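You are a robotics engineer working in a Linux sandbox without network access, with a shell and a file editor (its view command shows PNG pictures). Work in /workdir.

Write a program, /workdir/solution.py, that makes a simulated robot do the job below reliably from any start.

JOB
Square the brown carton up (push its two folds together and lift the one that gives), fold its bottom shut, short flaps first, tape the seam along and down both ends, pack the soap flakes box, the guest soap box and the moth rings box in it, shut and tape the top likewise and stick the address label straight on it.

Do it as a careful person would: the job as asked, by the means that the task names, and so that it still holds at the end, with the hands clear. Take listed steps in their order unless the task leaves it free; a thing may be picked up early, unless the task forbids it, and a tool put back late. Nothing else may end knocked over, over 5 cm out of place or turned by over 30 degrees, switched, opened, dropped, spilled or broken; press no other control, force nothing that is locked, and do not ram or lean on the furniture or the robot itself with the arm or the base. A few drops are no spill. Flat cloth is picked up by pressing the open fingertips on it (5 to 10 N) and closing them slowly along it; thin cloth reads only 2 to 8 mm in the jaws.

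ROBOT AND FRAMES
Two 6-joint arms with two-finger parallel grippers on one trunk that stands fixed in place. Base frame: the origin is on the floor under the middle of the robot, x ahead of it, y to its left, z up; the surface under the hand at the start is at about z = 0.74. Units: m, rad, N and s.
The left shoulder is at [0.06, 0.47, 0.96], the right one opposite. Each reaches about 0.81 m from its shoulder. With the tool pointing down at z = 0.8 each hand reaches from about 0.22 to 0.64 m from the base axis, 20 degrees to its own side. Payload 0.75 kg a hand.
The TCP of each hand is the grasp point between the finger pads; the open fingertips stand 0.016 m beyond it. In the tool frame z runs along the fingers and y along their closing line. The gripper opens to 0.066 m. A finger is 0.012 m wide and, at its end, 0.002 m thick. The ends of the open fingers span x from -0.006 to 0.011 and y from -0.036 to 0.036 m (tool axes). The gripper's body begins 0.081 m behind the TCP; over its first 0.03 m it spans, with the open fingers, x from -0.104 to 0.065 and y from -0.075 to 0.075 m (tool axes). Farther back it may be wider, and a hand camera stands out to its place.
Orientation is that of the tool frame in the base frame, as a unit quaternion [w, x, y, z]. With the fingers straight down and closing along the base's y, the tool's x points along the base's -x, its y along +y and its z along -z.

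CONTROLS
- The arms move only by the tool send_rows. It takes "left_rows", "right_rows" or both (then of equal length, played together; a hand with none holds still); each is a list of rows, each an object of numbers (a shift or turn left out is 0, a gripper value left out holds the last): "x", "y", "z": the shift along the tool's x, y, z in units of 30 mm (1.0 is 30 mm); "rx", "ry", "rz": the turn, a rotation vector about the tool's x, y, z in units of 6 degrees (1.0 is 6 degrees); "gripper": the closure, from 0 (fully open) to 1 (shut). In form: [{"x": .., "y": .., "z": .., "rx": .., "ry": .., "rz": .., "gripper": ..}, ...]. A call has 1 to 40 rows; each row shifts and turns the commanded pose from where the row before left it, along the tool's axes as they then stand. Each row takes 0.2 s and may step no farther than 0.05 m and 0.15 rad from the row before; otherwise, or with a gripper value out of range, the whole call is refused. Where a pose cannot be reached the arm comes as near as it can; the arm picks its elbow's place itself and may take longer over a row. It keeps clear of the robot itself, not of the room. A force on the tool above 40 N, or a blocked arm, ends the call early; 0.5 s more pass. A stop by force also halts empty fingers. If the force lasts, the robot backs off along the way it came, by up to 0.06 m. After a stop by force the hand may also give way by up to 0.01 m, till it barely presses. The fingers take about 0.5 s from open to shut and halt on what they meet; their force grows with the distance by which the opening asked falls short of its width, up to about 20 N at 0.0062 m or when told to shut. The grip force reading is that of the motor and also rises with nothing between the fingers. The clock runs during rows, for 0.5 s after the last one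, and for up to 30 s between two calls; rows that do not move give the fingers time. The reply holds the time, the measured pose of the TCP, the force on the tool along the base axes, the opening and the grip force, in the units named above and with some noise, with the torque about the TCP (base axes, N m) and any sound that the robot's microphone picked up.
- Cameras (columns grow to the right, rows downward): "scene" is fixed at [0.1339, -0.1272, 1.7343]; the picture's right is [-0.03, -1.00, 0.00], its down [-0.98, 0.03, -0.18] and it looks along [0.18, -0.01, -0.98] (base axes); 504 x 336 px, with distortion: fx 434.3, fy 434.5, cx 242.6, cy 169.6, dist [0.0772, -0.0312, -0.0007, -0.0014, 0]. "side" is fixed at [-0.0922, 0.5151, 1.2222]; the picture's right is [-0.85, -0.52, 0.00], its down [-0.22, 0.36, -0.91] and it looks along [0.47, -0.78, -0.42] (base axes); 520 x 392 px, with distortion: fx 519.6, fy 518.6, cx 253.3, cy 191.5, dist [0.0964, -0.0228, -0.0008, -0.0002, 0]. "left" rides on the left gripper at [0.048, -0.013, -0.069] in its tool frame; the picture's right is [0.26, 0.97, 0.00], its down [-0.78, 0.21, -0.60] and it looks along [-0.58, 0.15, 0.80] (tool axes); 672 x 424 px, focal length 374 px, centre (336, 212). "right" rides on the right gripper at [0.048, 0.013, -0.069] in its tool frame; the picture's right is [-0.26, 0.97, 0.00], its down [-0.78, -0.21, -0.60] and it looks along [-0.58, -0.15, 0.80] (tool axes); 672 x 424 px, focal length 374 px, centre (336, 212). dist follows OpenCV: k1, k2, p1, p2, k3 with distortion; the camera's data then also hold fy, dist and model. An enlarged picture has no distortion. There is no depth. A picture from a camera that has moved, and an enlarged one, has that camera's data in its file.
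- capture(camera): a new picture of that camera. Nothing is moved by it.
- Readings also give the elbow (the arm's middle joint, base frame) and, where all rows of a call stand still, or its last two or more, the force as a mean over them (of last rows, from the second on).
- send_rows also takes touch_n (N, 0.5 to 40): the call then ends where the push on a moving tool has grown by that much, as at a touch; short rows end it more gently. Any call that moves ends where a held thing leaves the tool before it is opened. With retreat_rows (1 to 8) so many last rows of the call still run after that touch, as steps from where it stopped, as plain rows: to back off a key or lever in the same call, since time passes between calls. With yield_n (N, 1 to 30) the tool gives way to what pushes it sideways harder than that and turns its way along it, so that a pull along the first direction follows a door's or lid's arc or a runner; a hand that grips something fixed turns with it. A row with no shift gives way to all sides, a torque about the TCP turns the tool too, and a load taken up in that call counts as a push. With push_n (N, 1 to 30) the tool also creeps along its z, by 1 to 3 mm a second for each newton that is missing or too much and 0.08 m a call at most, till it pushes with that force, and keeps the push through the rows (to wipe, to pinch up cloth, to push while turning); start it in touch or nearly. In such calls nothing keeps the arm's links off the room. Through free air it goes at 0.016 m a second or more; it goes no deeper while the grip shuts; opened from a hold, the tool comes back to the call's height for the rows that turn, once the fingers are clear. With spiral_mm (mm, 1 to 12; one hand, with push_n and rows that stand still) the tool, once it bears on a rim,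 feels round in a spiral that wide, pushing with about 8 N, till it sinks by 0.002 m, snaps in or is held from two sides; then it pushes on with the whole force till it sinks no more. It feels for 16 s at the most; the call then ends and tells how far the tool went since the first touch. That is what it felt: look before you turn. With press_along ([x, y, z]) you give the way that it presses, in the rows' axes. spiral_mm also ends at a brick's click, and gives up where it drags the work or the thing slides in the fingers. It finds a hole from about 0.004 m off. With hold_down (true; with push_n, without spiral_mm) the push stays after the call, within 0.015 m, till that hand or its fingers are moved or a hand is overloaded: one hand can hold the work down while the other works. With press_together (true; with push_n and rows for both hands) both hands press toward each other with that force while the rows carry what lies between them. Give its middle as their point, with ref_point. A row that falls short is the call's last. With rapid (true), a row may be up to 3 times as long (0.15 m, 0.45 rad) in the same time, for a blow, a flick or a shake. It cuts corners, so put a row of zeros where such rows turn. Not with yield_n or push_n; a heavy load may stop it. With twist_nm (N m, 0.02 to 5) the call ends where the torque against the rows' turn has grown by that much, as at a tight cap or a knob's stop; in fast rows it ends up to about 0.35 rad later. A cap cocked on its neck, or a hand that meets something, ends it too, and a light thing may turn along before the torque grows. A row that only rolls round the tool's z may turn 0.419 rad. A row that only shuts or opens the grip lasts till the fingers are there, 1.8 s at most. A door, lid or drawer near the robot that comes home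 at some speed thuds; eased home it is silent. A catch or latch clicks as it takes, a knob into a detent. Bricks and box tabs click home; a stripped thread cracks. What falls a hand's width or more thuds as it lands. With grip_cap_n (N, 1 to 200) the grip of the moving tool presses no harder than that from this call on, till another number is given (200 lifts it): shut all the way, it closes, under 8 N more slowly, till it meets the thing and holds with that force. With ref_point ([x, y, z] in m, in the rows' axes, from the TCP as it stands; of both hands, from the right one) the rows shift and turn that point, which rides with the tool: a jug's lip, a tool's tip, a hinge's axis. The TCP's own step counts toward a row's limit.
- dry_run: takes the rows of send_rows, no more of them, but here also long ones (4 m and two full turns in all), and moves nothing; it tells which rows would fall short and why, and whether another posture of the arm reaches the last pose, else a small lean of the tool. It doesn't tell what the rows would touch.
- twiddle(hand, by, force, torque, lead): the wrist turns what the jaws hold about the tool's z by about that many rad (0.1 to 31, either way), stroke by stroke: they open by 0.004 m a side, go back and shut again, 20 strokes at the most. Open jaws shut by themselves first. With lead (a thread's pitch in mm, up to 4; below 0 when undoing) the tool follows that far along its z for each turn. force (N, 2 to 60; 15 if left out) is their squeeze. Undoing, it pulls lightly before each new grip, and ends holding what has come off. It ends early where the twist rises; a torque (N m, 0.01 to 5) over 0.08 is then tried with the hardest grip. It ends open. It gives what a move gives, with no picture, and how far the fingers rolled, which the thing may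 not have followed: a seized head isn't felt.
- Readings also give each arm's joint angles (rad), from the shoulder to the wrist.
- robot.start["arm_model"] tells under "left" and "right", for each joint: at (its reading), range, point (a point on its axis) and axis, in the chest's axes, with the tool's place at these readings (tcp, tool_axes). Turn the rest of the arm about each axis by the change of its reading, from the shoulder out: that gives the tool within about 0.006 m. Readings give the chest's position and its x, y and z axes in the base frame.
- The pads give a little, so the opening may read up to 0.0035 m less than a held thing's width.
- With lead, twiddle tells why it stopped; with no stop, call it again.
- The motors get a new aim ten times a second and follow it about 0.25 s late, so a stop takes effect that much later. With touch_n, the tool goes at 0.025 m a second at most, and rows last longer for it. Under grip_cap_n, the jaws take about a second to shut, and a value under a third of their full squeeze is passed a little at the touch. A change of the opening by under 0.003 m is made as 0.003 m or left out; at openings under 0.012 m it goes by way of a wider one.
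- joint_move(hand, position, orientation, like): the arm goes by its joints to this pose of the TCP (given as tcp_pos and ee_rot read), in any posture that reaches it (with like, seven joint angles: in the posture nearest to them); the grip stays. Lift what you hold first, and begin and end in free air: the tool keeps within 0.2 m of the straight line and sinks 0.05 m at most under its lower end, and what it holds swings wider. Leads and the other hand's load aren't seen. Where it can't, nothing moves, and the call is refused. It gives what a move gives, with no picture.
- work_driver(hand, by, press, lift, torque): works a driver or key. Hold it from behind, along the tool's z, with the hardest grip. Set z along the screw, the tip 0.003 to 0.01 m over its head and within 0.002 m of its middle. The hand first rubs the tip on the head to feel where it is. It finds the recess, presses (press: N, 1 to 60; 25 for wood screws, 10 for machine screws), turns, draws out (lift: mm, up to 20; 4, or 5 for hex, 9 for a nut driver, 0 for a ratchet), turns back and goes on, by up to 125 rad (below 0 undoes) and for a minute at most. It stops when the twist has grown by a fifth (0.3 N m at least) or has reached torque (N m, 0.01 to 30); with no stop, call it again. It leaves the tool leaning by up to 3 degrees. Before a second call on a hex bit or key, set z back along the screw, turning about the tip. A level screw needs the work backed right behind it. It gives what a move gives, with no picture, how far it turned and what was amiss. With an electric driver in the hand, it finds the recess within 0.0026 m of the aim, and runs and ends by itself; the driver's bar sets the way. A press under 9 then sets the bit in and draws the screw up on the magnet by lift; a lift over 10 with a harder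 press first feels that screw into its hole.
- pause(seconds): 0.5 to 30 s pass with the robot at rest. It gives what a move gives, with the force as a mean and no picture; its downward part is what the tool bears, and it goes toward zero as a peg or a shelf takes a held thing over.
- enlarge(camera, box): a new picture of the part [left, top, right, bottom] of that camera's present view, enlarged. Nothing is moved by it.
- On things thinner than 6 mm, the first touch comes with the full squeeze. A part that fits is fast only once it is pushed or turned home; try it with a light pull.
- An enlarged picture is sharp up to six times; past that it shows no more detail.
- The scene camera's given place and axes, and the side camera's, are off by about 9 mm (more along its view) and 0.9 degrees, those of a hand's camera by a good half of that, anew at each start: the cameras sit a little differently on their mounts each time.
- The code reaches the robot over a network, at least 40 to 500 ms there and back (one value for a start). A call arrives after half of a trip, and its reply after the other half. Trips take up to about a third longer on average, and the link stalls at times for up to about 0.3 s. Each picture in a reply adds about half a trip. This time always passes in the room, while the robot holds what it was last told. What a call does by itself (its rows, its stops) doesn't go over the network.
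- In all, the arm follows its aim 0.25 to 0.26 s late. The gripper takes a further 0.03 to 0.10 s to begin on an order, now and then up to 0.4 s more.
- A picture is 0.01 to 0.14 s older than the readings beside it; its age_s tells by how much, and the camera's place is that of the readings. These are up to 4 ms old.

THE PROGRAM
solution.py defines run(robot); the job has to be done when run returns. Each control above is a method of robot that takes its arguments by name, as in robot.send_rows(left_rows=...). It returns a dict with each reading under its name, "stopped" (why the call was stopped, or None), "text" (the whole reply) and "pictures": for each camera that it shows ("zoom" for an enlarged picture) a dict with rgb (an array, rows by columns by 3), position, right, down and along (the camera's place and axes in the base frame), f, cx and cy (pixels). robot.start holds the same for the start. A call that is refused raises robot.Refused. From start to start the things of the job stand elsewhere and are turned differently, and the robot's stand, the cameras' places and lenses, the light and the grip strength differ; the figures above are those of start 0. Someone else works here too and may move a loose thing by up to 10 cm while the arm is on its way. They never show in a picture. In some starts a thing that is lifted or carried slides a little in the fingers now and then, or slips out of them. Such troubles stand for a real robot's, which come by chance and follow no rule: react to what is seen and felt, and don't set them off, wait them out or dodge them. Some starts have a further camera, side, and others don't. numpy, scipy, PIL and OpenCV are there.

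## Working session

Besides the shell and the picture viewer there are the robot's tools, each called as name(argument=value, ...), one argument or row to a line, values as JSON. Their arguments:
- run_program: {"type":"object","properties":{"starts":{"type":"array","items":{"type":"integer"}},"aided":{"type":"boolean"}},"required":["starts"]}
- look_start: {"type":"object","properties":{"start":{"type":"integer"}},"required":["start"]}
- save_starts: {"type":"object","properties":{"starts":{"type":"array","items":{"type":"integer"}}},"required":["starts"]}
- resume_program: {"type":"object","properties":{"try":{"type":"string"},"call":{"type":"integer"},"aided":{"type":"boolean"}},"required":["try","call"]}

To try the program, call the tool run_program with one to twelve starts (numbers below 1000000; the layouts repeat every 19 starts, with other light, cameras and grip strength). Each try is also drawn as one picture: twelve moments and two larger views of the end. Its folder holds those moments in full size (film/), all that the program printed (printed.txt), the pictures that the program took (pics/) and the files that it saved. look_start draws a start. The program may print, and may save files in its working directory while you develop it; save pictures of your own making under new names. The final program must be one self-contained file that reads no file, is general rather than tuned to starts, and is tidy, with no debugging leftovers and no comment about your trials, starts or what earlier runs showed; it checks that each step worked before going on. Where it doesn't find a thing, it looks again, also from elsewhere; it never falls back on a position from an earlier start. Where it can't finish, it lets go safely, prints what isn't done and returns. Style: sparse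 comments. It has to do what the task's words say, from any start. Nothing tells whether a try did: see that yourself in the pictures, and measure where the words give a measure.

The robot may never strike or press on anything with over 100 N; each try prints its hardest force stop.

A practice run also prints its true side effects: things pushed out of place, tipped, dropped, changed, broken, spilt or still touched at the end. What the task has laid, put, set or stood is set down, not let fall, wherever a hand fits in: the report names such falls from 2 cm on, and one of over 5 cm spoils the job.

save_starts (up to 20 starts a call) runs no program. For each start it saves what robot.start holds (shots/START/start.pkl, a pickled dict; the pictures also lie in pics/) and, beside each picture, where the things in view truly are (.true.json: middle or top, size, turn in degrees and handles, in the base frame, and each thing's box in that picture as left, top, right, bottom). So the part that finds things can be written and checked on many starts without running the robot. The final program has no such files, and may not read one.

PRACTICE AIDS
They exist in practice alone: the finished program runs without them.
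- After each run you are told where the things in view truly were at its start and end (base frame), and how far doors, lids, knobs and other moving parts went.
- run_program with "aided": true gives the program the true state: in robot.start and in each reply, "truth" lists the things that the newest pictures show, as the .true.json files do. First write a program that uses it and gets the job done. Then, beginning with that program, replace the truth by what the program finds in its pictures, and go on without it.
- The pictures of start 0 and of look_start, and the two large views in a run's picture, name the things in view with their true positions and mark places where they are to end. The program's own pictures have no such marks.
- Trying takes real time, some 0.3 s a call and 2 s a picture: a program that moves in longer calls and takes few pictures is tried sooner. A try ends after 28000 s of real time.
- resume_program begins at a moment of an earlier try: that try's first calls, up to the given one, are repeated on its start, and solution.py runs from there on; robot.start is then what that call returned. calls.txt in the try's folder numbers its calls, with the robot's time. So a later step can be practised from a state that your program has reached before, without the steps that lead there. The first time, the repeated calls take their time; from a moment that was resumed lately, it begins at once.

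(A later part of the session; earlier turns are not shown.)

run_program(
  starts=[20,28,57,59,61,62,63,64,65,67],
  aided=true,
)

```text
start 20: the program ran to its end; ended at 1887 s after 1008 calls; force stops 0; side effects: none; picture: runs/092_start20/film.png
truly, at the start (base frame, m): brown carton middle [0.424, -0.168, 0.742], turned -107.0 degrees; soap flakes box middle [0.466, 0.095, 0.77], turned -91.0 degrees; brown carton inside top [0.384, -0.156, 0.818], turned -107.0 degrees; guest soap box middle [0.436, 0.196, 0.76], turned -29.0 degrees; moth rings box middle [0.283, 0.086, 0.771], turned -85.0 degrees; address label middle [0.601, 0.123, 0.815], turned -106.0 degrees; brown carton left bottom flap middle [0.354, -0.115, 0.748], turned to 0.0 degrees (shut 90.0, open 0.0); brown carton front bottom flap middle [0.342, -0.143, 0.742], turned to 0.0 degrees (shut 90.0, open 0.0); brown carton left wall middle [0.433, -0.139, 0.748], turned to 2.0 degrees (shut 90.0, open 0.0); brown carton back bottom flap middle [0.298, -0.287, 0.751], turned to 0.0 degrees (shut 90.0, open 0.0); brown carton back wall middle [0.381, -0.312, 0.751], turned to 178.0 degrees (shut 90.0, open 0.0); brown carton left top flap middle [0.512, -0.163, 0.748], turned to 0.0 degrees (shut 90.0, open 0.0); brown carton right bottom flap middle [0.293, -0.317, 0.744], turned to -0.0 degrees (shut 90.0, open 0.0); brown carton front top flap middle [0.507, -0.193, 0.742], turned to 0.0 degrees (shut 90.0, open 0.0); label feeder middle [0.626, 0.116, 0.777], turned -106.0 degrees; brown carton back top flap middle [0.464, -0.337, 0.751], turned to 0.0 degrees (shut 90.0, open 0.0)
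truly, at the end (base frame, m): brown carton middle [0.441, -0.151, 0.79], turned -91.0 degrees; soap flakes box middle [0.375, -0.189, 0.777], turned -92.0 degrees; brown carton inside top [0.364, -0.149, 0.748], turned -91.0 degrees; guest soap box middle [0.334, -0.112, 0.767], turned -92.0 degrees; moth rings box middle [0.405, -0.124, 0.778], turned -2.0 degrees; address label middle [0.334, -0.147, 0.84], turned 178.0 degrees
truly, parts that move: brown carton left bottom flap turns from 90 (shut) to 0 (open) degrees: 0 at the start, 0 to 94.4 on the way, 89.7 at the end; brown carton front bottom flap turns from 90 (shut) to 0 (open) degrees: 0 at the start, -5.1 to 90.4 on the way, 90 at the end; brown carton left wall turns from 90 (shut) to 0 (open) degrees: 2 at the start, 2 to 93.6 on the way, 89.6 at the end; brown carton back bottom flap turns from 90 (shut) to 0 (open) degrees: 0 at the start, -4.3 to 90.3 on the way, 90 at the end; brown carton back wall turns from 90 (shut) to 0 (open) degrees: 178 at the start, 86.4 to 178 on the way, 90.4 at the end; brown carton left top flap turns from 90 (shut) to 0 (open) degrees: 0 at the start, -53.9 to 91.1 on the way, 89.9 at the end; brown carton right bottom flap turns from 90 (shut) to 0 (open) degrees: -0 at the start, -0 to 94.1 on the way, 89.7 at the end; brown carton front top flap turns from 90 (shut) to 0 (open) degrees: 0 at the start, -48.1 to 90.3 on the way, 90.1 at the end
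522 to watch tape is missing on the left; trying again
finished | call 1008 real 2330

start 28: the program ran to its end; ended at 1368 s after 784 calls; force stops 0; side effects: none; picture: runs/092_start28/film.png
truly, at the start (base frame, m): brown carton middle [0.349, -0.131, 0.742], turned -93.0 degrees; soap flakes box middle [0.337, 0.082, 0.77], turned -97.0 degrees; brown carton inside top [0.307, -0.128, 0.818], turned -93.0 degrees; guest soap box middle [0.336, 0.189, 0.76], turned -134.0 degrees; moth rings box middle [0.225, 0.115, 0.771], turned -115.0 degrees; address label middle [0.486, 0.107, 0.815], turned -75.0 degrees; brown carton back wall middle [0.34, -0.28, 0.751], turned to 178.0 degrees (shut 90.0, open 0.0); brown carton back top flap middle [0.426, -0.286, 0.751], turned to 0.0 degrees (shut 90.0, open 0.0); carton leaflet middle [0.592, -0.22, 0.873], turned -86.0 degrees; brown carton left wall middle [0.351, -0.101, 0.748], turned to 2.0 degrees (shut 90.0, open 0.0); brown carton front top flap middle [0.435, -0.136, 0.742], turned to 0.0 degrees (shut 90.0, open 0.0); brown carton right wall middle [0.338, -0.311, 0.744], turned to 2.0 degrees (shut 90.0, open 0.0); brown carton left top flap middle [0.433, -0.106, 0.748], turned to 0.0 degrees (shut 90.0, open 0.0); brown carton back bottom flap middle [0.254, -0.275, 0.751], turned to 0.0 degrees (shut 90.0, open 0.0); brown carton right top flap middle [0.42, -0.315, 0.744], turned to -0.0 degrees (shut 90.0, open 0.0); brown carton front bottom flap middle [0.263, -0.126, 0.742], turned to 0.0 degrees (shut 90.0, open 0.0)
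truly, at the end (base frame, m): brown carton middle [0.432, -0.154, 0.79], turned -93.0 degrees; soap flakes box middle [0.367, -0.192, 0.777], turned -92.0 degrees; brown carton inside top [0.356, -0.15, 0.748], turned -93.0 degrees; guest soap box middle [0.329, -0.112, 0.767], turned -92.0 degrees; moth rings box middle [0.397, -0.117, 0.778], turned 177.0 degrees; address label middle [0.326, -0.145, 0.84], turned 177.0 degrees; red tape gun middle [0.473, -0.578, 0.769], turned 20.0 degrees
truly, parts that move: brown carton back wall turns from 90 (shut) to 0 (open) degrees: 178 at the start, 88.2 to 178 on the way, 90.4 at the end; brown carton back top flap turns from 90 (shut) to 0 (open) degrees: 0 at the start, -44.7 to 90.3 on the way, 90.2 at the end; brown carton left wall turns from 90 (shut) to 0 (open) degrees: 2 at the start, 2 to 91.8 on the way, 89.6 at the end; brown carton front top flap turns from 90 (shut) to 0 (open) degrees: 0 at the start, -47.7 to 90.3 on the way, 90.2 at the end; brown carton right wall turns from 90 (shut) to 0 (open) degrees: 2 at the start, 2 to 91.8 on the way, 89.6 at the end; brown carton left top flap turns from 90 (shut) to 0 (open) degrees: 0 at the start, -54.2 to 90 on the way, 89.9 at the end; brown carton back bottom flap turns from 90 (shut) to 0 (open) degrees: 0 at the start, -2 to 90.3 on the way, 90 at the end; brown carton right top flap turns from 90 (shut) to 0 (open) degrees: -0 at the start, -54.9 to 95.9 on the way, 89.9 at the end
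finished | call 784 real 1779

start 57: the program ran to its end; ended at 1551 s after 857 calls; force stops 0; side effects: none; picture: runs/092_start57/film.png
truly, at the start (base frame, m): soap flakes box middle [0.309, 0.015, 0.77], turned 15.0 degrees; brown carton inside top [0.303, -0.18, 0.818], turned -103.0 degrees; guest soap box middle [0.327, 0.127, 0.76], turned -74.0 degrees; moth rings box middle [0.227, 0.054, 0.771], turned -115.0 degrees; address label middle [0.468, 0.078, 0.815], turned -112.0 degrees; label feeder middle [0.492, 0.068, 0.777], turned -112.0 degrees; brown carton back wall middle [0.31, -0.335, 0.751], turned to 178.0 degrees (shut 90.0, open 0.0); brown carton left wall middle [0.351, -0.16, 0.748], turned to 2.0 degrees (shut 90.0, open 0.0); brown carton back bottom flap middle [0.226, -0.316, 0.751], turned to 0.0 degrees (shut 90.0, open 0.0); brown carton back top flap middle [0.394, -0.355, 0.751], turned to 0.0 degrees (shut 90.0, open 0.0); brown carton right wall middle [0.303, -0.365, 0.744], turned to 2.0 degrees (shut 90.0, open 0.0); brown carton front bottom flap middle [0.26, -0.17, 0.742], turned to 0.0 degrees (shut 90.0, open 0.0); brown carton left bottom flap middle [0.271, -0.141, 0.748], turned to 0.0 degrees (shut 90.0, open 0.0); brown carton front top flap middle [0.428, -0.209, 0.742], turned to 0.0 degrees (shut 90.0, open 0.0); brown carton left top flap middle [0.431, -0.179, 0.748], turned to 0.0 degrees (shut 90.0, open 0.0); brown carton right bottom flap middle [0.223, -0.346, 0.744], turned to -0.0 degrees (shut 90.0, open 0.0)
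truly, at the end (base frame, m): brown carton middle [0.412, -0.155, 0.79], turned -91.0 degrees; soap flakes box middle [0.347, -0.193, 0.777], turned -90.0 degrees; brown carton inside top [0.336, -0.154, 0.748], turned -91.0 degrees; guest soap box middle [0.311, -0.116, 0.767], turned -91.0 degrees; moth rings box middle [0.378, -0.12, 0.778], turned -91.0 degrees; address label middle [0.304, -0.147, 0.84], turned 178.0 degrees; red tape gun middle [0.378, -0.629, 0.769], turned -22.0 degrees
truly, parts that move: brown carton back wall turns from 90 (shut) to 0 (open) degrees: 178 at the start, 87.9 to 178 on the way, 90.6 at the end; brown carton left wall turns from 90 (shut) to 0 (open) degrees: 2 at the start, 2 to 92.1 on the way, 89.4 at the end; brown carton back bottom flap turns from 90 (shut) to 0 (open) degrees: 0 at the start, -1.3 to 90.3 on the way, 90 at the end; brown carton back top flap turns from 90 (shut) to 0 (open) degrees: 0 at the start, -45.3 to 90.4 on the way, 90.2 at the end; brown carton right wall turns from 90 (shut) to 0 (open) degrees: 2 at the start, 2 to 92.1 on the way, 89.4 at the end; brown carton front bottom flap turns from 90 (shut) to 0 (open) degrees: 0 at the start, -2.8 to 90.4 on the way, 90 at the end; brown carton left bottom flap turns from 90 (shut) to 0 (open) degrees: 0 at the start, 0 to 92.9 on the way, 89.7 at the end; brown carton front top flap turns from 90 (shut) to 0 (open) degrees: 0 at the start, -48.5 to 90.3 on the way, 90.1 at the end
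712 to watch tape is missing on the left; trying again
finished | call 857 real 1999

start 59: the program ran to its end; ended at 1414 s after 791 calls; force stops 0; side effects: none; picture: runs/092_start59/film.png
truly, at the start (base frame, m): brown carton middle [0.39, -0.159, 0.742], turned -85.0 degrees; soap flakes box middle [0.399, 0.102, 0.77], turned -42.0 degrees; brown carton inside top [0.348, -0.162, 0.818], turned -85.0 degrees; guest soap box middle [0.362, 0.256, 0.76], turned 177.0 degrees; moth rings box middle [0.247, 0.169, 0.771], turned -84.0 degrees; address label middle [0.54, 0.149, 0.815], turned -90.0 degrees; brown carton left bottom flap middle [0.306, -0.136, 0.748], turned to 0.0 degrees (shut 90.0, open 0.0); brown carton left wall middle [0.388, -0.129, 0.748], turned to 2.0 degrees (shut 90.0, open 0.0); brown carton front bottom flap middle [0.304, -0.166, 0.742], turned to 0.0 degrees (shut 90.0, open 0.0); brown carton left top flap middle [0.47, -0.122, 0.748], turned to 0.0 degrees (shut 90.0, open 0.0); brown carton front top flap middle [0.476, -0.152, 0.742], turned to 0.0 degrees (shut 90.0, open 0.0); brown carton back bottom flap middle [0.316, -0.315, 0.751], turned to 0.0 degrees (shut 90.0, open 0.0); brown carton back wall middle [0.402, -0.308, 0.751], turned to 178.0 degrees (shut 90.0, open 0.0); brown carton right bottom flap middle [0.322, -0.345, 0.744], turned to -0.0 degrees (shut 90.0, open 0.0); label feeder middle [0.566, 0.149, 0.777], turned -90.0 degrees; brown carton back top flap middle [0.488, -0.301, 0.751], turned to 0.0 degrees (shut 90.0, open 0.0)
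truly, at the end (base frame, m): brown carton middle [0.431, -0.164, 0.79], turned -93.0 degrees; soap flakes box middle [0.368, -0.2, 0.777], turned -92.0 degrees; brown carton inside top [0.354, -0.16, 0.748], turned -93.0 degrees; guest soap box middle [0.328, -0.123, 0.767], turned 86.0 degrees; moth rings box middle [0.399, -0.13, 0.778], turned -93.0 degrees; address label middle [0.324, -0.152, 0.84], turned 176.0 degrees; red tape gun middle [0.449, -0.483, 0.769], turned -13.0 degrees
truly, parts that move: brown carton left bottom flap turns from 90 (shut) to 0 (open) degrees: 0 at the start, 0 to 92.1 on the way, 89.7 at the end; brown carton left wall turns from 90 (shut) to 0 (open) degrees: 2 at the start, 2 to 91.5 on the way, 89.4 at the end; brown carton front bottom flap turns from 90 (shut) to 0 (open) degrees: 0 at the start, -5.7 to 90.4 on the way, 90 at the end; brown carton left top flap turns from 90 (shut) to 0 (open) degrees: 0 at the start, -55 to 90 on the way, 89.9 at the end; brown carton front top flap turns from 90 (shut) to 0 (open) degrees: 0 at the start, -46.8 to 90.2 on the way, 90 at the end; brown carton back bottom flap turns from 90 (shut) to 0 (open) degrees: 0 at the start, -5.2 to 90.3 on the way, 90 at the end; brown carton back wall turns from 90 (shut) to 0 (open) degrees: 178 at the start, 88.5 to 178 on the way, 90.6 at the end; brown carton right bottom flap turns from 90 (shut) to 0 (open) degrees: -0 at the start, -0 to 92.4 on the way, 89.7 at the end
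finished | call 791 real 1824

start 61: the program ran to its end; ended at 1363 s after 753 calls; force stops 0; side effects: none; picture: runs/092_start61/film.png
truly, at the start (base frame, m): brown carton middle [0.353, -0.085, 0.742], turned -85.0 degrees; soap flakes box middle [0.371, 0.09, 0.77], turned -86.0 degrees; brown carton inside top [0.311, -0.089, 0.818], turned -85.0 degrees; guest soap box middle [0.417, 0.191, 0.76], turned -77.0 degrees; moth rings box middle [0.271, 0.124, 0.771], turned -96.0 degrees; address label middle [0.531, 0.133, 0.815], turned -102.0 degrees; brown carton left wall middle [0.35, -0.055, 0.748], turned to 2.0 degrees (shut 90.0, open 0.0); brown carton front bottom flap middle [0.267, -0.093, 0.742], turned to 0.0 degrees (shut 90.0, open 0.0); brown carton left bottom flap middle [0.268, -0.063, 0.748], turned to 0.0 degrees (shut 90.0, open 0.0); brown carton back wall middle [0.367, -0.234, 0.751], turned to 178.0 degrees (shut 90.0, open 0.0); brown carton back bottom flap middle [0.281, -0.242, 0.751], turned to 0.0 degrees (shut 90.0, open 0.0); brown carton left top flap middle [0.433, -0.048, 0.748], turned to 0.0 degrees (shut 90.0, open 0.0); brown carton front top flap middle [0.439, -0.077, 0.742], turned to 0.0 degrees (shut 90.0, open 0.0); brown carton back top flap middle [0.453, -0.227, 0.751], turned to 0.0 degrees (shut 90.0, open 0.0); label feeder middle [0.557, 0.128, 0.777], turned -102.0 degrees; carton leaflet middle [0.67, -0.202, 0.873], turned -89.0 degrees
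truly, at the end (base frame, m): brown carton middle [0.438, -0.153, 0.79], turned -91.0 degrees; soap flakes box middle [0.372, -0.191, 0.777], turned -91.0 degrees; brown carton inside top [0.361, -0.152, 0.748], turned -91.0 degrees; guest soap box middle [0.335, -0.116, 0.767], turned -91.0 degrees; moth rings box middle [0.401, -0.118, 0.778], turned 89.0 degrees; address label middle [0.331, -0.146, 0.84], turned 178.0 degrees
truly, parts that move: brown carton left wall turns from 90 (shut) to 0 (open) degrees: 2 at the start, 2 to 92.4 on the way, 89.5 at the end; brown carton front bottom flap turns from 90 (shut) to 0 (open) degrees: 0 at the start, -4.9 to 90.4 on the way, 90 at the end; brown carton left bottom flap turns from 90 (shut) to 0 (open) degrees: 0 at the start, 0 to 93.6 on the way, 89.7 at the end; brown carton back wall turns from 90 (shut) to 0 (open) degrees: 178 at the start, 87.6 to 178 on the way, 90.5 at the end; brown carton back bottom flap turns from 90 (shut) to 0 (open) degrees: 0 at the start, -0.8 to 90.3 on the way, 90 at the end; brown carton left top flap turns from 90 (shut) to 0 (open) degrees: 0 at the start, -54.3 to 93.1 on the way, 89.9 at the end; brown carton front top flap turns from 90 (shut) to 0 (open) degrees: 0 at the start, -49.2 to 90.3 on the way, 90.2 at the end; brown carton back top flap turns from 90 (shut) to 0 (open) degrees: 0 at the start, -44.9 to 90.4 on the way, 90.2 at the end
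finished | call 753 real 1755

start 62: the program ran to its end; ended at 1620 s after 841 calls; force stops 0; side effects: none; picture: runs/092_start62/film.png
truly, at the start (base frame, m): soap flakes box middle [0.325, 0.109, 0.77], turned 108.0 degrees; brown carton inside top [0.254, -0.087, 0.818], turned -76.0 degrees; guest soap box middle [0.33, 0.199, 0.76], turned -111.0 degrees; moth rings box middle [0.229, 0.177, 0.771], turned -105.0 degrees; address label middle [0.487, 0.167, 0.815], turned -85.0 degrees; label feeder middle [0.513, 0.17, 0.777], turned -85.0 degrees; brown carton back wall middle [0.331, -0.222, 0.751], turned to 178.0 degrees (shut 90.0, open 0.0); brown carton back top flap middle [0.415, -0.201, 0.751], turned to 0.0 degrees (shut 90.0, open 0.0); brown carton left wall middle [0.287, -0.047, 0.748], turned to 2.0 degrees (shut 90.0, open 0.0); brown carton front top flap middle [0.379, -0.055, 0.742], turned to 0.0 degrees (shut 90.0, open 0.0); brown carton back bottom flap middle [0.247, -0.243, 0.751], turned to 0.0 degrees (shut 90.0, open 0.0); brown carton left top flap middle [0.367, -0.027, 0.748], turned to 0.0 degrees (shut 90.0, open 0.0); brown carton right top flap middle [0.418, -0.231, 0.744], turned to -0.0 degrees (shut 90.0, open 0.0); brown carton front bottom flap middle [0.211, -0.097, 0.742], turned to 0.0 degrees (shut 90.0, open 0.0); brown carton left bottom flap middle [0.207, -0.067, 0.748], turned to 0.0 degrees (shut 90.0, open 0.0); carton leaflet middle [0.584, -0.128, 0.873], turned -89.0 degrees
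truly, at the end (base frame, m): brown carton middle [0.43, -0.159, 0.79], turned -94.0 degrees; soap flakes box middle [0.365, -0.197, 0.777], turned 86.0 degrees; brown carton inside top [0.353, -0.155, 0.748], turned -94.0 degrees; guest soap box middle [0.327, -0.119, 0.767], turned -94.0 degrees; moth rings box middle [0.397, -0.132, 0.777], turned -94.0 degrees; address label middle [0.327, -0.149, 0.84], turned 176.0 degrees; red tape gun middle [0.446, -0.483, 0.769], turned 5.0 degrees
truly, parts that move: brown carton back wall turns from 90 (shut) to 0 (open) degrees: 178 at the start, 88.1 to 178 on the way, 90.5 at the end; brown carton back top flap turns from 90 (shut) to 0 (open) degrees: 0 at the start, -44 to 90.3 on the way, 90.2 at the end; brown carton left wall turns from 90 (shut) to 0 (open) degrees: 2 at the start, 2 to 91.9 on the way, 89.5 at the end; brown carton front top flap turns from 90 (shut) to 0 (open) degrees: 0 at the start, -46.5 to 90.3 on the way, 90.1 at the end; brown carton back bottom flap turns from 90 (shut) to 0 (open) degrees: 0 at the start, -2 to 90.3 on the way, 90 at the end; brown carton left top flap turns from 90 (shut) to 0 (open) degrees: 0 at the start, -53.7 to 90 on the way, 89.9 at the end; brown carton right top flap turns from 90 (shut) to 0 (open) degrees: -0 at the start, -53.6 to 94.4 on the way, 89.9 at the end; brown carton front bottom flap turns from 90 (shut) to 0 (open) degrees: 0 at the start, -6.1 to 90.3 on the way, 90 at the end
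472 pack_box.near the soap flakes box has moved; trying again
finished | call 841 real 2041

start 63: the program ran to its end; ended at 1479 s after 861 calls; force stops 0; side effects: none; picture: runs/092_start63/film.png
truly, at the start (base frame, m): brown carton middle [0.375, -0.055, 0.742], turned -94.0 degrees; soap flakes box middle [0.381, 0.119, 0.77], turned -148.0 degrees; brown carton inside top [0.333, -0.052, 0.818], turned -94.0 degrees; guest soap box middle [0.365, 0.24, 0.76], turned 172.0 degrees; moth rings box middle [0.243, 0.165, 0.771], turned -102.0 degrees; address label middle [0.513, 0.165, 0.815], turned -86.0 degrees; brown carton left bottom flap middle [0.295, -0.02, 0.748], turned to 0.0 degrees (shut 90.0, open 0.0); brown carton front bottom flap middle [0.289, -0.05, 0.742], turned to 0.0 degrees (shut 90.0, open 0.0); brown carton back bottom flap middle [0.279, -0.199, 0.751], turned to 0.0 degrees (shut 90.0, open 0.0); brown carton left wall middle [0.377, -0.025, 0.748], turned to 2.0 degrees (shut 90.0, open 0.0); label feeder middle [0.538, 0.167, 0.777], turned -86.0 degrees; brown carton back wall middle [0.366, -0.205, 0.751], turned to 178.0 degrees (shut 90.0, open 0.0); brown carton left top flap middle [0.46, -0.031, 0.748], turned to 0.0 degrees (shut 90.0, open 0.0); brown carton front top flap middle [0.462, -0.061, 0.742], turned to 0.0 degrees (shut 90.0, open 0.0); brown carton back top flap middle [0.452, -0.211, 0.751], turned to 0.0 degrees (shut 90.0, open 0.0)
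truly, at the end (base frame, m): brown carton middle [0.424, -0.152, 0.79], turned -92.0 degrees; soap flakes box middle [0.36, -0.19, 0.777], turned 89.0 degrees; brown carton inside top [0.348, -0.149, 0.748], turned -92.0 degrees; guest soap box middle [0.32, -0.113, 0.767], turned 88.0 degrees; moth rings box middle [0.391, -0.118, 0.778], turned -92.0 degrees; address label middle [0.318, -0.144, 0.84], turned 178.0 degrees; red tape gun middle [0.383, -0.467, 0.769], turned 1.0 degrees
truly, parts that move: brown carton left bottom flap turns from 90 (shut) to 0 (open) degrees: 0 at the start, 0 to 92.1 on the way, 89.7 at the end; brown carton front bottom flap turns from 90 (shut) to 0 (open) degrees: 0 at the start, -5.5 to 90.3 on the way, 90 at the end; brown carton back bottom flap turns from 90 (shut) to 0 (open) degrees: 0 at the start, -4.8 to 90.3 on the way, 90 at the end; brown carton left wall turns from 90 (shut) to 0 (open) degrees: 2 at the start, 2 to 92 on the way, 89.6 at the end; brown carton back wall turns from 90 (shut) to 0 (open) degrees: 178 at the start, 88 to 178 on the way, 90.4 at the end; brown carton left top flap turns from 90 (shut) to 0 (open) degrees: 0 at the start, -55.2 to 90 on the way, 89.9 at the end; brown carton front top flap turns from 90 (shut) to 0 (open) degrees: 0 at the start, -49.2 to 90.3 on the way, 90.2 at the end; brown carton back top flap turns from 90 (shut) to 0 (open) degrees: 0 at the start, -44.7 to 90.3 on the way, 90.2 at the end
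135 park_box.near the guest soap box has moved; trying again
finished | call 861 real 1895

start 64: the program ran to its end; ended at 1157 s after 716 calls; force stops 0; side effects: none; picture: runs/092_start64/film.png
truly, at the start (base frame, m): brown carton middle [0.422, -0.251, 0.742], turned -97.0 degrees; soap flakes box middle [0.399, -0.053, 0.77], turned 38.0 degrees; brown carton inside top [0.38, -0.246, 0.818], turned -97.0 degrees; guest soap box middle [0.402, 0.087, 0.76], turned -6.0 degrees; moth rings box middle [0.301, 0.048, 0.771], turned 85.0 degrees; address label middle [0.536, 0.014, 0.815], turned -71.0 degrees; label feeder middle [0.561, 0.022, 0.777], turned -71.0 degrees; brown carton back wall middle [0.404, -0.399, 0.751], turned to 178.0 degrees (shut 90.0, open 0.0); brown carton back top flap middle [0.49, -0.41, 0.751], turned to 0.0 degrees (shut 90.0, open 0.0); carton leaflet middle [0.66, -0.299, 0.873], turned -99.0 degrees; brown carton left bottom flap middle [0.344, -0.211, 0.748], turned to 0.0 degrees (shut 90.0, open 0.0); brown carton back bottom flap middle [0.319, -0.389, 0.751], turned to 0.0 degrees (shut 90.0, open 0.0); brown carton front top flap middle [0.508, -0.261, 0.742], turned to 0.0 degrees (shut 90.0, open 0.0); brown carton right bottom flap middle [0.319, -0.42, 0.744], turned to -0.0 degrees (shut 90.0, open 0.0); brown carton left wall middle [0.426, -0.221, 0.748], turned to 2.0 degrees (shut 90.0, open 0.0); brown carton left top flap middle [0.508, -0.231, 0.748], turned to 0.0 degrees (shut 90.0, open 0.0)
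truly, at the end (base frame, m): brown carton middle [0.4, -0.022, 0.79], turned -87.0 degrees; soap flakes box middle [0.543, 0.346, 0.77], turned 0.0 degrees; brown carton inside top [0.323, -0.026, 0.748], turned -87.0 degrees; guest soap box middle [0.473, 0.226, 0.76], turned 1.0 degrees; moth rings box middle [0.451, 0.322, 0.771], turned 46.0 degrees; address label middle [0.536, 0.014, 0.815], turned -71.0 degrees; brown carton right top flap middle [0.329, -0.148, 0.869], turned to -24.1 degrees (shut 90.0, open 0.0); brown carton left top flap middle [0.317, 0.097, 0.869], turned to -24.6 degrees (shut 90.0, open 0.0); brown carton right wall middle [0.328, -0.133, 0.79], turned to 89.6 degrees (shut 90.0, open 0.0); brown carton left wall middle [0.318, 0.081, 0.79], turned to 89.6 degrees (shut 90.0, open 0.0); brown carton back top flap middle [0.233, -0.03, 0.874], turned to -20.6 degrees (shut 90.0, open 0.0); brown carton front top flap middle [0.414, -0.022, 0.874], turned to -21.1 degrees (shut 90.0, open 0.0); brown carton right bottom flap middle [0.326, -0.095, 0.746], turned to 89.8 degrees (shut 90.0, open 0.0); brown carton left bottom flap middle [0.32, 0.043, 0.746], turned to 89.8 degrees (shut 90.0, open 0.0); brown carton back wall middle [0.246, -0.03, 0.79], turned to 90.4 degrees (shut 90.0, open 0.0); brown carton back bottom flap middle [0.284, -0.028, 0.742], turned to 90.1 degrees (shut 90.0, open 0.0)
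truly, parts that move: brown carton back wall turns from 90 (shut) to 0 (open) degrees: 178 at the start, 88.7 to 178 on the way, 90.4 at the end; brown carton back top flap turns from 90 (shut) to 0 (open) degrees: 0 at the start, -46.4 to 4.1 on the way, -20.6 at the end; brown carton left bottom flap turns from 90 (shut) to 0 (open) degrees: 0 at the start, 0 to 93.6 on the way, 89.8 at the end; brown carton back bottom flap turns from 90 (shut) to 0 (open) degrees: 0 at the start, -5.5 to 90.3 on the way, 90.1 at the end; brown carton front top flap turns from 90 (shut) to 0 (open) degrees: 0 at the start, -46.7 to 2.4 on the way, -21.1 at the end; brown carton right bottom flap turns from 90 (shut) to 0 (open) degrees: -0 at the start, -0 to 93.6 on the way, 89.8 at the end; brown carton left wall turns from 90 (shut) to 0 (open) degrees: 2 at the start, 2 to 91.3 on the way, 89.6 at the end; brown carton left top flap turns from 90 (shut) to 0 (open) degrees: 0 at the start, -53.8 to 0 on the way, -24.6 at the end
409 hold_end.away the tape does not hold the flaps; trying again
585 to pack_box no room for the left hand to work; trying again
618 to pack_box no room for the left hand to work; trying again
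649 to pack_box no room for the left hand to work; trying again
680 to pack_box no room for the left hand to work; trying again
711 to pack_box no room for the left hand to work
8 pack the soap flakes box: Trouble('it failed five times') | call 716 real 1441

start 65: the program ran to its end; ended at 506 s after 237 calls; force stops 0; side effects: none; picture: runs/092_start65/film.png
truly, at the start (base frame, m): brown carton middle [0.39, -0.2, 0.742], turned -90.0 degrees; soap flakes box middle [0.393, 0.028, 0.77], turned -172.0 degrees; brown carton inside top [0.348, -0.2, 0.818], turned -90.0 degrees; guest soap box middle [0.339, 0.153, 0.76], turned 6.0 degrees; moth rings box middle [0.275, 0.06, 0.771], turned -90.0 degrees; address label middle [0.494, 0.06, 0.815], turned -90.0 degrees; brown carton back wall middle [0.39, -0.35, 0.751], turned to 178.0 degrees (shut 90.0, open 0.0); brown carton back bottom flap middle [0.304, -0.35, 0.751], turned to 0.0 degrees (shut 90.0, open 0.0); brown carton back top flap middle [0.477, -0.35, 0.751], turned to 0.0 degrees (shut 90.0, open 0.0); brown carton left wall middle [0.39, -0.17, 0.748], turned to 2.0 degrees (shut 90.0, open 0.0); brown carton front bottom flap middle [0.304, -0.2, 0.742], turned to 0.0 degrees (shut 90.0, open 0.0); brown carton left bottom flap middle [0.308, -0.17, 0.748], turned to 0.0 degrees (shut 90.0, open 0.0); brown carton front top flap middle [0.477, -0.2, 0.742], turned to 0.0 degrees (shut 90.0, open 0.0); brown carton left top flap middle [0.473, -0.17, 0.748], turned to 0.0 degrees (shut 90.0, open 0.0); label feeder middle [0.52, 0.06, 0.777], turned -90.0 degrees; carton leaflet middle [0.655, -0.24, 0.873], turned -90.0 degrees
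truly, at the end (base frame, m): brown carton middle [0.39, -0.2, 0.742], turned -90.0 degrees; soap flakes box middle [0.393, 0.028, 0.77], turned -172.0 degrees; brown carton inside top [0.348, -0.2, 0.818], turned -90.0 degrees; guest soap box middle [0.293, 0.305, 0.76], turned 0.0 degrees; moth rings box middle [0.445, 0.303, 0.771], turned -90.0 degrees; address label middle [0.494, 0.06, 0.815], turned -90.0 degrees; red tape gun middle [0.4, -0.57, 0.769], turned 0.0 degrees; brown carton left wall middle [0.39, -0.17, 0.748], turned to 2.0 degrees (shut 90.0, open 0.0); brown carton right wall middle [0.39, -0.38, 0.744], turned to 2.0 degrees (shut 90.0, open 0.0); brown carton back wall middle [0.39, -0.35, 0.751], turned to 178.0 degrees (shut 90.0, open 0.0); brown carton left top flap middle [0.473, -0.17, 0.748], turned to 0.0 degrees (shut 90.0, open 0.0); brown carton left bottom flap middle [0.308, -0.17, 0.748], turned to 0.0 degrees (shut 90.0, open 0.0); brown carton right top flap middle [0.473, -0.38, 0.744], turned to -0.0 degrees (shut 90.0, open 0.0); brown carton right bottom flap middle [0.308, -0.38, 0.744], turned to -0.0 degrees (shut 90.0, open 0.0); brown carton back top flap middle [0.477, -0.35, 0.751], turned to 0.0 degrees (shut 90.0, open 0.0); brown carton back bottom flap middle [0.304, -0.35, 0.751], turned to 0.0 degrees (shut 90.0, open 0.0)
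truly, parts that move: brown carton back wall turns from 90 (shut) to 0 (open) degrees: 178 at the start, 178 to 178 on the way, 178 at the end; brown carton back bottom flap turns from 90 (shut) to 0 (open) degrees: 0 at the start, 0 to 0 on the way, 0 at the end; brown carton back top flap turns from 90 (shut) to 0 (open) degrees: 0 at the start, 0 to 0 on the way, 0 at the end; brown carton left wall turns from 90 (shut) to 0 (open) degrees: 2 at the start, 2 to 2 on the way, 2 at the end; brown carton front bottom flap turns from 90 (shut) to 0 (open) degrees: 0 at the start, 0 to 0 on the way, 0 at the end; brown carton left bottom flap turns from 90 (shut) to 0 (open) degrees: 0 at the start, 0 to 0 on the way, 0 at the end; brown carton front top flap turns from 90 (shut) to 0 (open) degrees: 0 at the start, 0 to 0 on the way, 0 at the end; brown carton left top flap turns from 90 (shut) to 0 (open) degrees: 0 at the start, 0 to 0 on the way, 0 at the end
130 to park_box no room for the left hand to work; trying again
157 to park_box no room for the left hand to work; trying again
182 to park_box no room for the left hand to work; trying again
207 to park_box no room for the left hand to work; trying again
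232 to park_box no room for the left hand to work
1 stand the boxes aside: Trouble('it failed five times') | call 237 real 497

start 67: the program ran to its end; ended at 2133 s after 1016 calls; force stops 0; side effects: none; picture: runs/092_start67/film.png
truly, at the start (base frame, m): brown carton middle [0.423, -0.125, 0.742], turned -118.0 degrees; soap flakes box middle [0.401, 0.093, 0.77], turned -168.0 degrees; brown carton inside top [0.386, -0.105, 0.818], turned -118.0 degrees; guest soap box middle [0.402, 0.199, 0.76], turned -47.0 degrees; moth rings box middle [0.302, 0.177, 0.771], turned 36.0 degrees; address label middle [0.517, 0.182, 0.815], turned -98.0 degrees; brown carton front bottom flap middle [0.347, -0.085, 0.742], turned to 0.0 degrees (shut 90.0, open 0.0); brown carton back bottom flap middle [0.277, -0.217, 0.751], turned to 0.0 degrees (shut 90.0, open 0.0); brown carton left bottom flap middle [0.364, -0.06, 0.748], turned to 0.0 degrees (shut 90.0, open 0.0); brown carton back wall middle [0.354, -0.257, 0.751], turned to 178.0 degrees (shut 90.0, open 0.0); brown carton left wall middle [0.437, -0.098, 0.748], turned to 2.0 degrees (shut 90.0, open 0.0); brown carton right bottom flap middle [0.267, -0.246, 0.744], turned to -0.0 degrees (shut 90.0, open 0.0); brown carton left top flap middle [0.51, -0.136, 0.748], turned to 0.0 degrees (shut 90.0, open 0.0); brown carton front top flap middle [0.5, -0.165, 0.742], turned to 0.0 degrees (shut 90.0, open 0.0); brown carton back top flap middle [0.43, -0.297, 0.751], turned to 0.0 degrees (shut 90.0, open 0.0); label feeder middle [0.543, 0.179, 0.777], turned -98.0 degrees
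truly, at the end (base frame, m): brown carton middle [0.433, -0.146, 0.79], turned -88.0 degrees; soap flakes box middle [0.369, -0.188, 0.777], turned 93.0 degrees; brown carton inside top [0.356, -0.148, 0.748], turned -88.0 degrees; guest soap box middle [0.327, -0.116, 0.767], turned 91.0 degrees; moth rings box middle [0.397, -0.115, 0.778], turned -89.0 degrees; address label middle [0.324, -0.145, 0.84], turned -179.0 degrees; red tape gun middle [0.396, -0.504, 0.769], turned -20.0 degrees
truly, parts that move: brown carton front bottom flap turns from 90 (shut) to 0 (open) degrees: 0 at the start, -2.7 to 90.4 on the way, 90 at the end; brown carton back bottom flap turns from 90 (shut) to 0 (open) degrees: 0 at the start, -4.8 to 90.3 on the way, 90 at the end; brown carton left bottom flap turns from 90 (shut) to 0 (open) degrees: 0 at the start, 0 to 95.3 on the way, 89.7 at the end; brown carton back wall turns from 90 (shut) to 0 (open) degrees: 178 at the start, 87.6 to 178 on the way, 91.4 at the end; brown carton left wall turns from 90 (shut) to 0 (open) degrees: 2 at the start, 2 to 92.4 on the way, 88.6 at the end; brown carton right bottom flap turns from 90 (shut) to 0 (open) degrees: -0 at the start, -0 to 95.5 on the way, 89.7 at the end; brown carton left top flap turns from 90 (shut) to 0 (open) degrees: 0 at the start, -53.3 to 90 on the way, 89.9 at the end; brown carton front top flap turns from 90 (shut) to 0 (open) degrees: 0 at the start, -48.3 to 90.3 on the way, 90.2 at the end
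450 to watch tape is missing on the left; trying again
533 to watch tape is missing on the left; trying again
finished | call 1016 real 2543
```

```bash
cd /workdir && export OMP_NUM_THREADS=1 && cat p/h_planning.py; awk '$1>=95 && $1<=160' runs/092_start65/log.txt | grep -v '^[0-9]*    ' | cut -c1-260
```

```text
# ---------------------------------------------------------------- choosing variants and places

Choice = collections.namedtuple('Choice', 'thing slack needs cost')


def rate(room, stroke, floor=-1.0):
    """Gives a stroke its roomiest variant and joint path, and tells its slack; anything below the floor is as bad."""
    hand, tool, best = stroke.hand, stroke.tool(), floor
    stroke.path = None
    for rank, variant in enumerate(stroke.make.variants):
        cap = stroke.enough * (1 - stroke.make.cost * rank)
        if best >= cap:
            break
        phases = stroke.phases(variant)
        poses, cap = [pose for phase in phases.values() for pose in phase], min(cap, stroke.kept_apart(phases))
        for q in postures(hand, fill({hand: poses}, 0.04, 0.3)[hand]):
            q -= 2 * np.pi * np.round((q.max(0) + q.min(0)) / (4 * np.pi))
            if min(cap, spare_reach(q - room.arms.offset[hand])) > best:
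                slack = min(cap, room.slack(hand, thinned(q), tool, stroke.touches())) - 0.0001 * (q[0, 4] < 0)
                if slack > best:
                    best, stroke.variant, stroke.path = slack, variant, q
    stroke.slack = best
    return best


def thinned(q, spacing=0.025):
    way = np.r_[0, np.cumsum(norm(np.diff(q, axis=0) * LEVER))]
    return q[np.r_[np.unique(way // spacing, return_index=True)[1], -1]]


def rate_all(room, needs, floor=-1.0, order=None):
    """The least slack among needs: strokes, solids that the carton sweeps, or plain numbers."""
    least, order = ENOUGH, order or list(range(len(needs)))
    for i in list(order):
        need = needs[i]
        least = min(least, rate(room, need, floor) if isinstance(need, Stroke) else
                    room.spare(need, ('carton',)) if isinstance(need, np.ndarray) else need)
        if least <= floor:
            order.insert(0, order.pop(order.index(i)))
            break
    return least


def best_of(room, options, needs, found=None):
    """The best of (cost, option) pairs by the slack of what each needs, less its cost."""
    best, orders = found or Choice(None, -1.0, [], 0), {}
    for cost, option in sorted(options, key=lambda pair: pair[0]):
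        if ENOUGH - 0.003 - cost <= best.slack - best.cost:
            break
        wanted, floor = needs(option), best.slack - best.cost + cost
        slack = rate_all(room, wanted, floor, orders.setdefault(len(wanted), list(range(len(wanted)))))
        if slack > floor + 1e-9:
            best = Choice(option, slack, wanted, cost)
    if best.thing is None:
        raise Trouble('no place within reach')
    return best


def best_place(room, wish, needs, turning=1):
    """Searches around a wished place, from coarse to fine."""
    def around(centre, xs, ys, turns):
        for dx, dy, turn in itertools.product(xs, ys, np.unique(turning * turns)):
            thing = centre.but(x=centre.x + dx, y=centre.y + dy, yaw=centre.yaw + turn)
            yield 0.04 * norm(thing.at() - wish.at()) + 0.0002 * abs(thing.yaw - wish.yaw), thing
    best = best_of(room, around(wish, sweep(-0.048, 0.072, 0.024), sweep(-0.105, 0.105, 0.035), vec(0, -12, 12)), needs)
    for size in (1, 1, 0.5):
        best = best_of(room, around(best.thing, *(size * vec(0, -step, step) for step in (0.01, 0.016, 6))), needs, best)
    return best


def on_table(room, carton):
    return corners(carton.solids()[::3])[..., 0].min() - room.near_edge - 0.008


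def needs_to_square(room, c):
    square = c.but(wall=90)
    return [on_table(room, c), joined([c.solids(), square.solids(), c.but(wall=45).solids()]),
            Stroke(brace, 'left', square), Stroke(lift_fold, 'right', c), Stroke(stop_fold, 'left', c)]


def needs_to_shut(room, c):
    return [on_table(room, c), c.solids(), *(Stroke(make, 'left', c) for make in (pinch_long, hold_short, hold_long)),
            *(Stroke(make, 'right', c) for make in (span_shorts, push_long))]


def needs_to_pack(room, c):
    boxes = [Box(name=name, size=size, x=0.35, y=0.3, yaw=-90) for name, (size, _) in BOXES.items()]
    return [c.flaps(-58, -58).solids(), *(Stroke(pack_box, 'left', box, c) for box in boxes), *needs_to_shut(room, c.flaps(-26, -23)),
            *(Stroke(make, hand, c) for make in (spread_long, spread_short) for hand in HANDS)]


def needs_to_tape(room, c):
    held = HeldGun(z=0.016)
    return [on_table(room, c), c.solids(), Stroke(tape_right, 'right', c, held), Stroke(tape_left, 'right', c, held),
            Stroke(hold_edge, 'left', c), Stroke(hold_end, 'left', c)]


def clamping(start, via, end, turn):
    return [Stroke(carry, hand, start, via, end, turn) for hand in HANDS]


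def needs_to_carry(start, via, end, turn):
    return [carry_sweep(start, via, end, turn), *clamping(start, via, end, turn)]


def needs_to_shift(room, make, hands, start, end):
    """For one of the ways to move the carton without turning it over."""
    if make is carry:
        return needs_to_carry(start, start, end, 0)
    spare = [room.spare(c.solids(), ('carton', 'platform')) for c in sliding(start, end)]
    return [min(spare[2:]) - min(spare[0] - 0.008, 0.006), *(Stroke(make, hand, start, end) for hand in hands)]


def label_spot(c):
    return Label(x=c.at(0, LABEL_SIDE)[0], y=c.at(0, LABEL_SIDE)[1], z=c.z, height=c.height + 0.0035, yaw=c.yaw - 90)


def needs_to_label(room, c, label):
    return [on_table(room, c), c.solids(), Stroke(take_label, 'left', label, c), Stroke(press_label, 'right', c, label_spot(c))]


def plan_places(room, flat, label):
    """A choice of where the carton is to be for each step."""
    plan = {}
    inverted = flat.but(lying=False, wall=90, legs=0).flaps(0, 0)
    upright = inverted.but(legs=90)

    def choose(name, carton, x, y, needs):
        plan[name] = best_place(room, carton.but(x=x, y=y, yaw=-90), needs)
        return plan[name].thing
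    shut = choose('bottom', inverted.but(wall=84, left=44), 0.335, -0.02, lambda c: needs_to_shut(room, c))
    lying = choose('square', flat.but(lying=True, wall=2, legs=0).flaps(0, 0), 0.35, -0.03,
                   lambda c: needs_to_square(room, c) + clamping(c.but(wall=85), shut, shut, 90)).but(wall=85, left=45)
    choose('stand', lying, *lying.towards(shut, 0.5).at()[:2], lambda via: needs_to_carry(lying, via, shut, 90))
    pack = choose('top', upright, 0.335, -0.02, lambda c: needs_to_pack(room, c))
    taped = choose('bottom tape', inverted.flaps(90, 90), 0.33, -0.14, lambda c: needs_to_tape(room, c))
    choose('turn over', taped, 0.34, -0.1, lambda via: needs_to_carry(via, via, pack, 180))
    taped = choose('top tape', upright.flaps(90, 90), 0.33, -0.14, lambda c: needs_to_tape(room, c))
    choose('label', taped, taped.x, taped.y, lambda c: needs_to_label(room, c, label))
    return plan


def swept(needs):
    """What the needs pass through near the table."""
    solids = joined(need if isinstance(need, np.ndarray) else arm_shape(need.hand, thinned(need.path), need.tool()).reshape(-1, 5, 3)
                    for need in needs if not isinstance(need, float))
    return solids[corners(solids)[..., 2].min(1) < TABLE + 0.11]


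def free_spot(room, box, wish, ys, more):
    """A spot near a wished one where a box stands free, where the left hand can take it, and that meets more needs."""
    def needs(spot):
        x, y, _ = corners(spot.solids())[0].T
        return [min(x.min() - room.near_edge, room.left_edge - y.max()) - 0.005, room.spare(spot.solids(), (box.name,)) - 0.015,
                Stroke(park_box, 'left', spot, spot), *more(spot)]
    spots = itertools.product(sweep(room.near_edge + 0.04, 0.62, 0.025), sweep(*ys, 0.025), (-90, 0, -180, -45, -135, 90))
    return best_of(room, [(0.01 * math.dist((x, y), wish), box.but(x=x, y=y, yaw=yaw)) for x, y, yaw in spots], needs).thing


def parking_spot(room, box, carton, busy):
    """Out of the way of what is busy, and good to pack from."""
    return free_spot(room, box, (0.35, 0.3), (0.1, room.left_edge - 0.04), lambda spot: [
        gaps(spot.solids()[None], busy).min() - 0.015, Stroke(pack_box, 'left', spot, carton)])


def relay_spot(room, box):
    """Within reach of both hands."""
    return free_spot(room, box, (0.3, 0.02), (-0.05, 0.1), lambda spot: [Stroke(park_box, 'right', spot, spot)])


95 LOOK#1 guest soap box 345,159,6.0 -> 345,158,6.7 share 0.89 sl | T [0.339, 0.153, 0.76] 6.0 t0
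108 LOOK#2 guest soap box 295,309,0.0 -> 297,310,0.1 share 0.91 sl | T [0.293, 0.305, 0.76] 0.0 t0
110 READY park_box left {'tilt': 0, 'side': 45} 15
113 LOOK#3 moth rings box 282,66,0.6 -> 281,67,0.5 share 0.89 sl | T [0.275, 0.06, 0.771] -90.0 t0
117 LOOK#4 moth rings box 281,67,0.5 -> 281,66,0.4 share 0.87 sl | T [0.275, 0.06, 0.771] -90.0 t0
130 LOOK#5 moth rings box 445,309,-90.0 -> 448,310,-89.9 share 0.90 sl | T [0.445, 0.303, 0.771] -90.0 t0
130 READY park_box left {'tilt': 0, 'side': 45} -13
130 NOTE to park_box no room for the left hand to work; trying again
149 LOOK#6 carton 401,-193,-89.5 w2 n0 r0 f0 l0 -> 401,-192,-89.4 w2 n0 r0 f0 l0 share 0.96 s | T [0.39, -0.2, 0.742] -90.0 t0 w?/? F? R? B? L?
151 READY watch left {'side': 0, 'steep': 48, 'flip': -1} 15
153 READY watch right {'side': 0, 'steep': 48, 'flip': 1} 15
157 LOOK#7 carton 401,-192,-89.4 w2 n0 r0 f0 l0 -> 401,-193,-89.4 w2 n0 r0 f0 l0 share 0.96 slr | T [0.39, -0.2, 0.742] -90.0 t0 w2/2 F? R-0 B0 L0
157 READY park_box left {'tilt': 0, 'side': -45} -13
157 NOTE to park_box no room for the left hand to work; trying again
```

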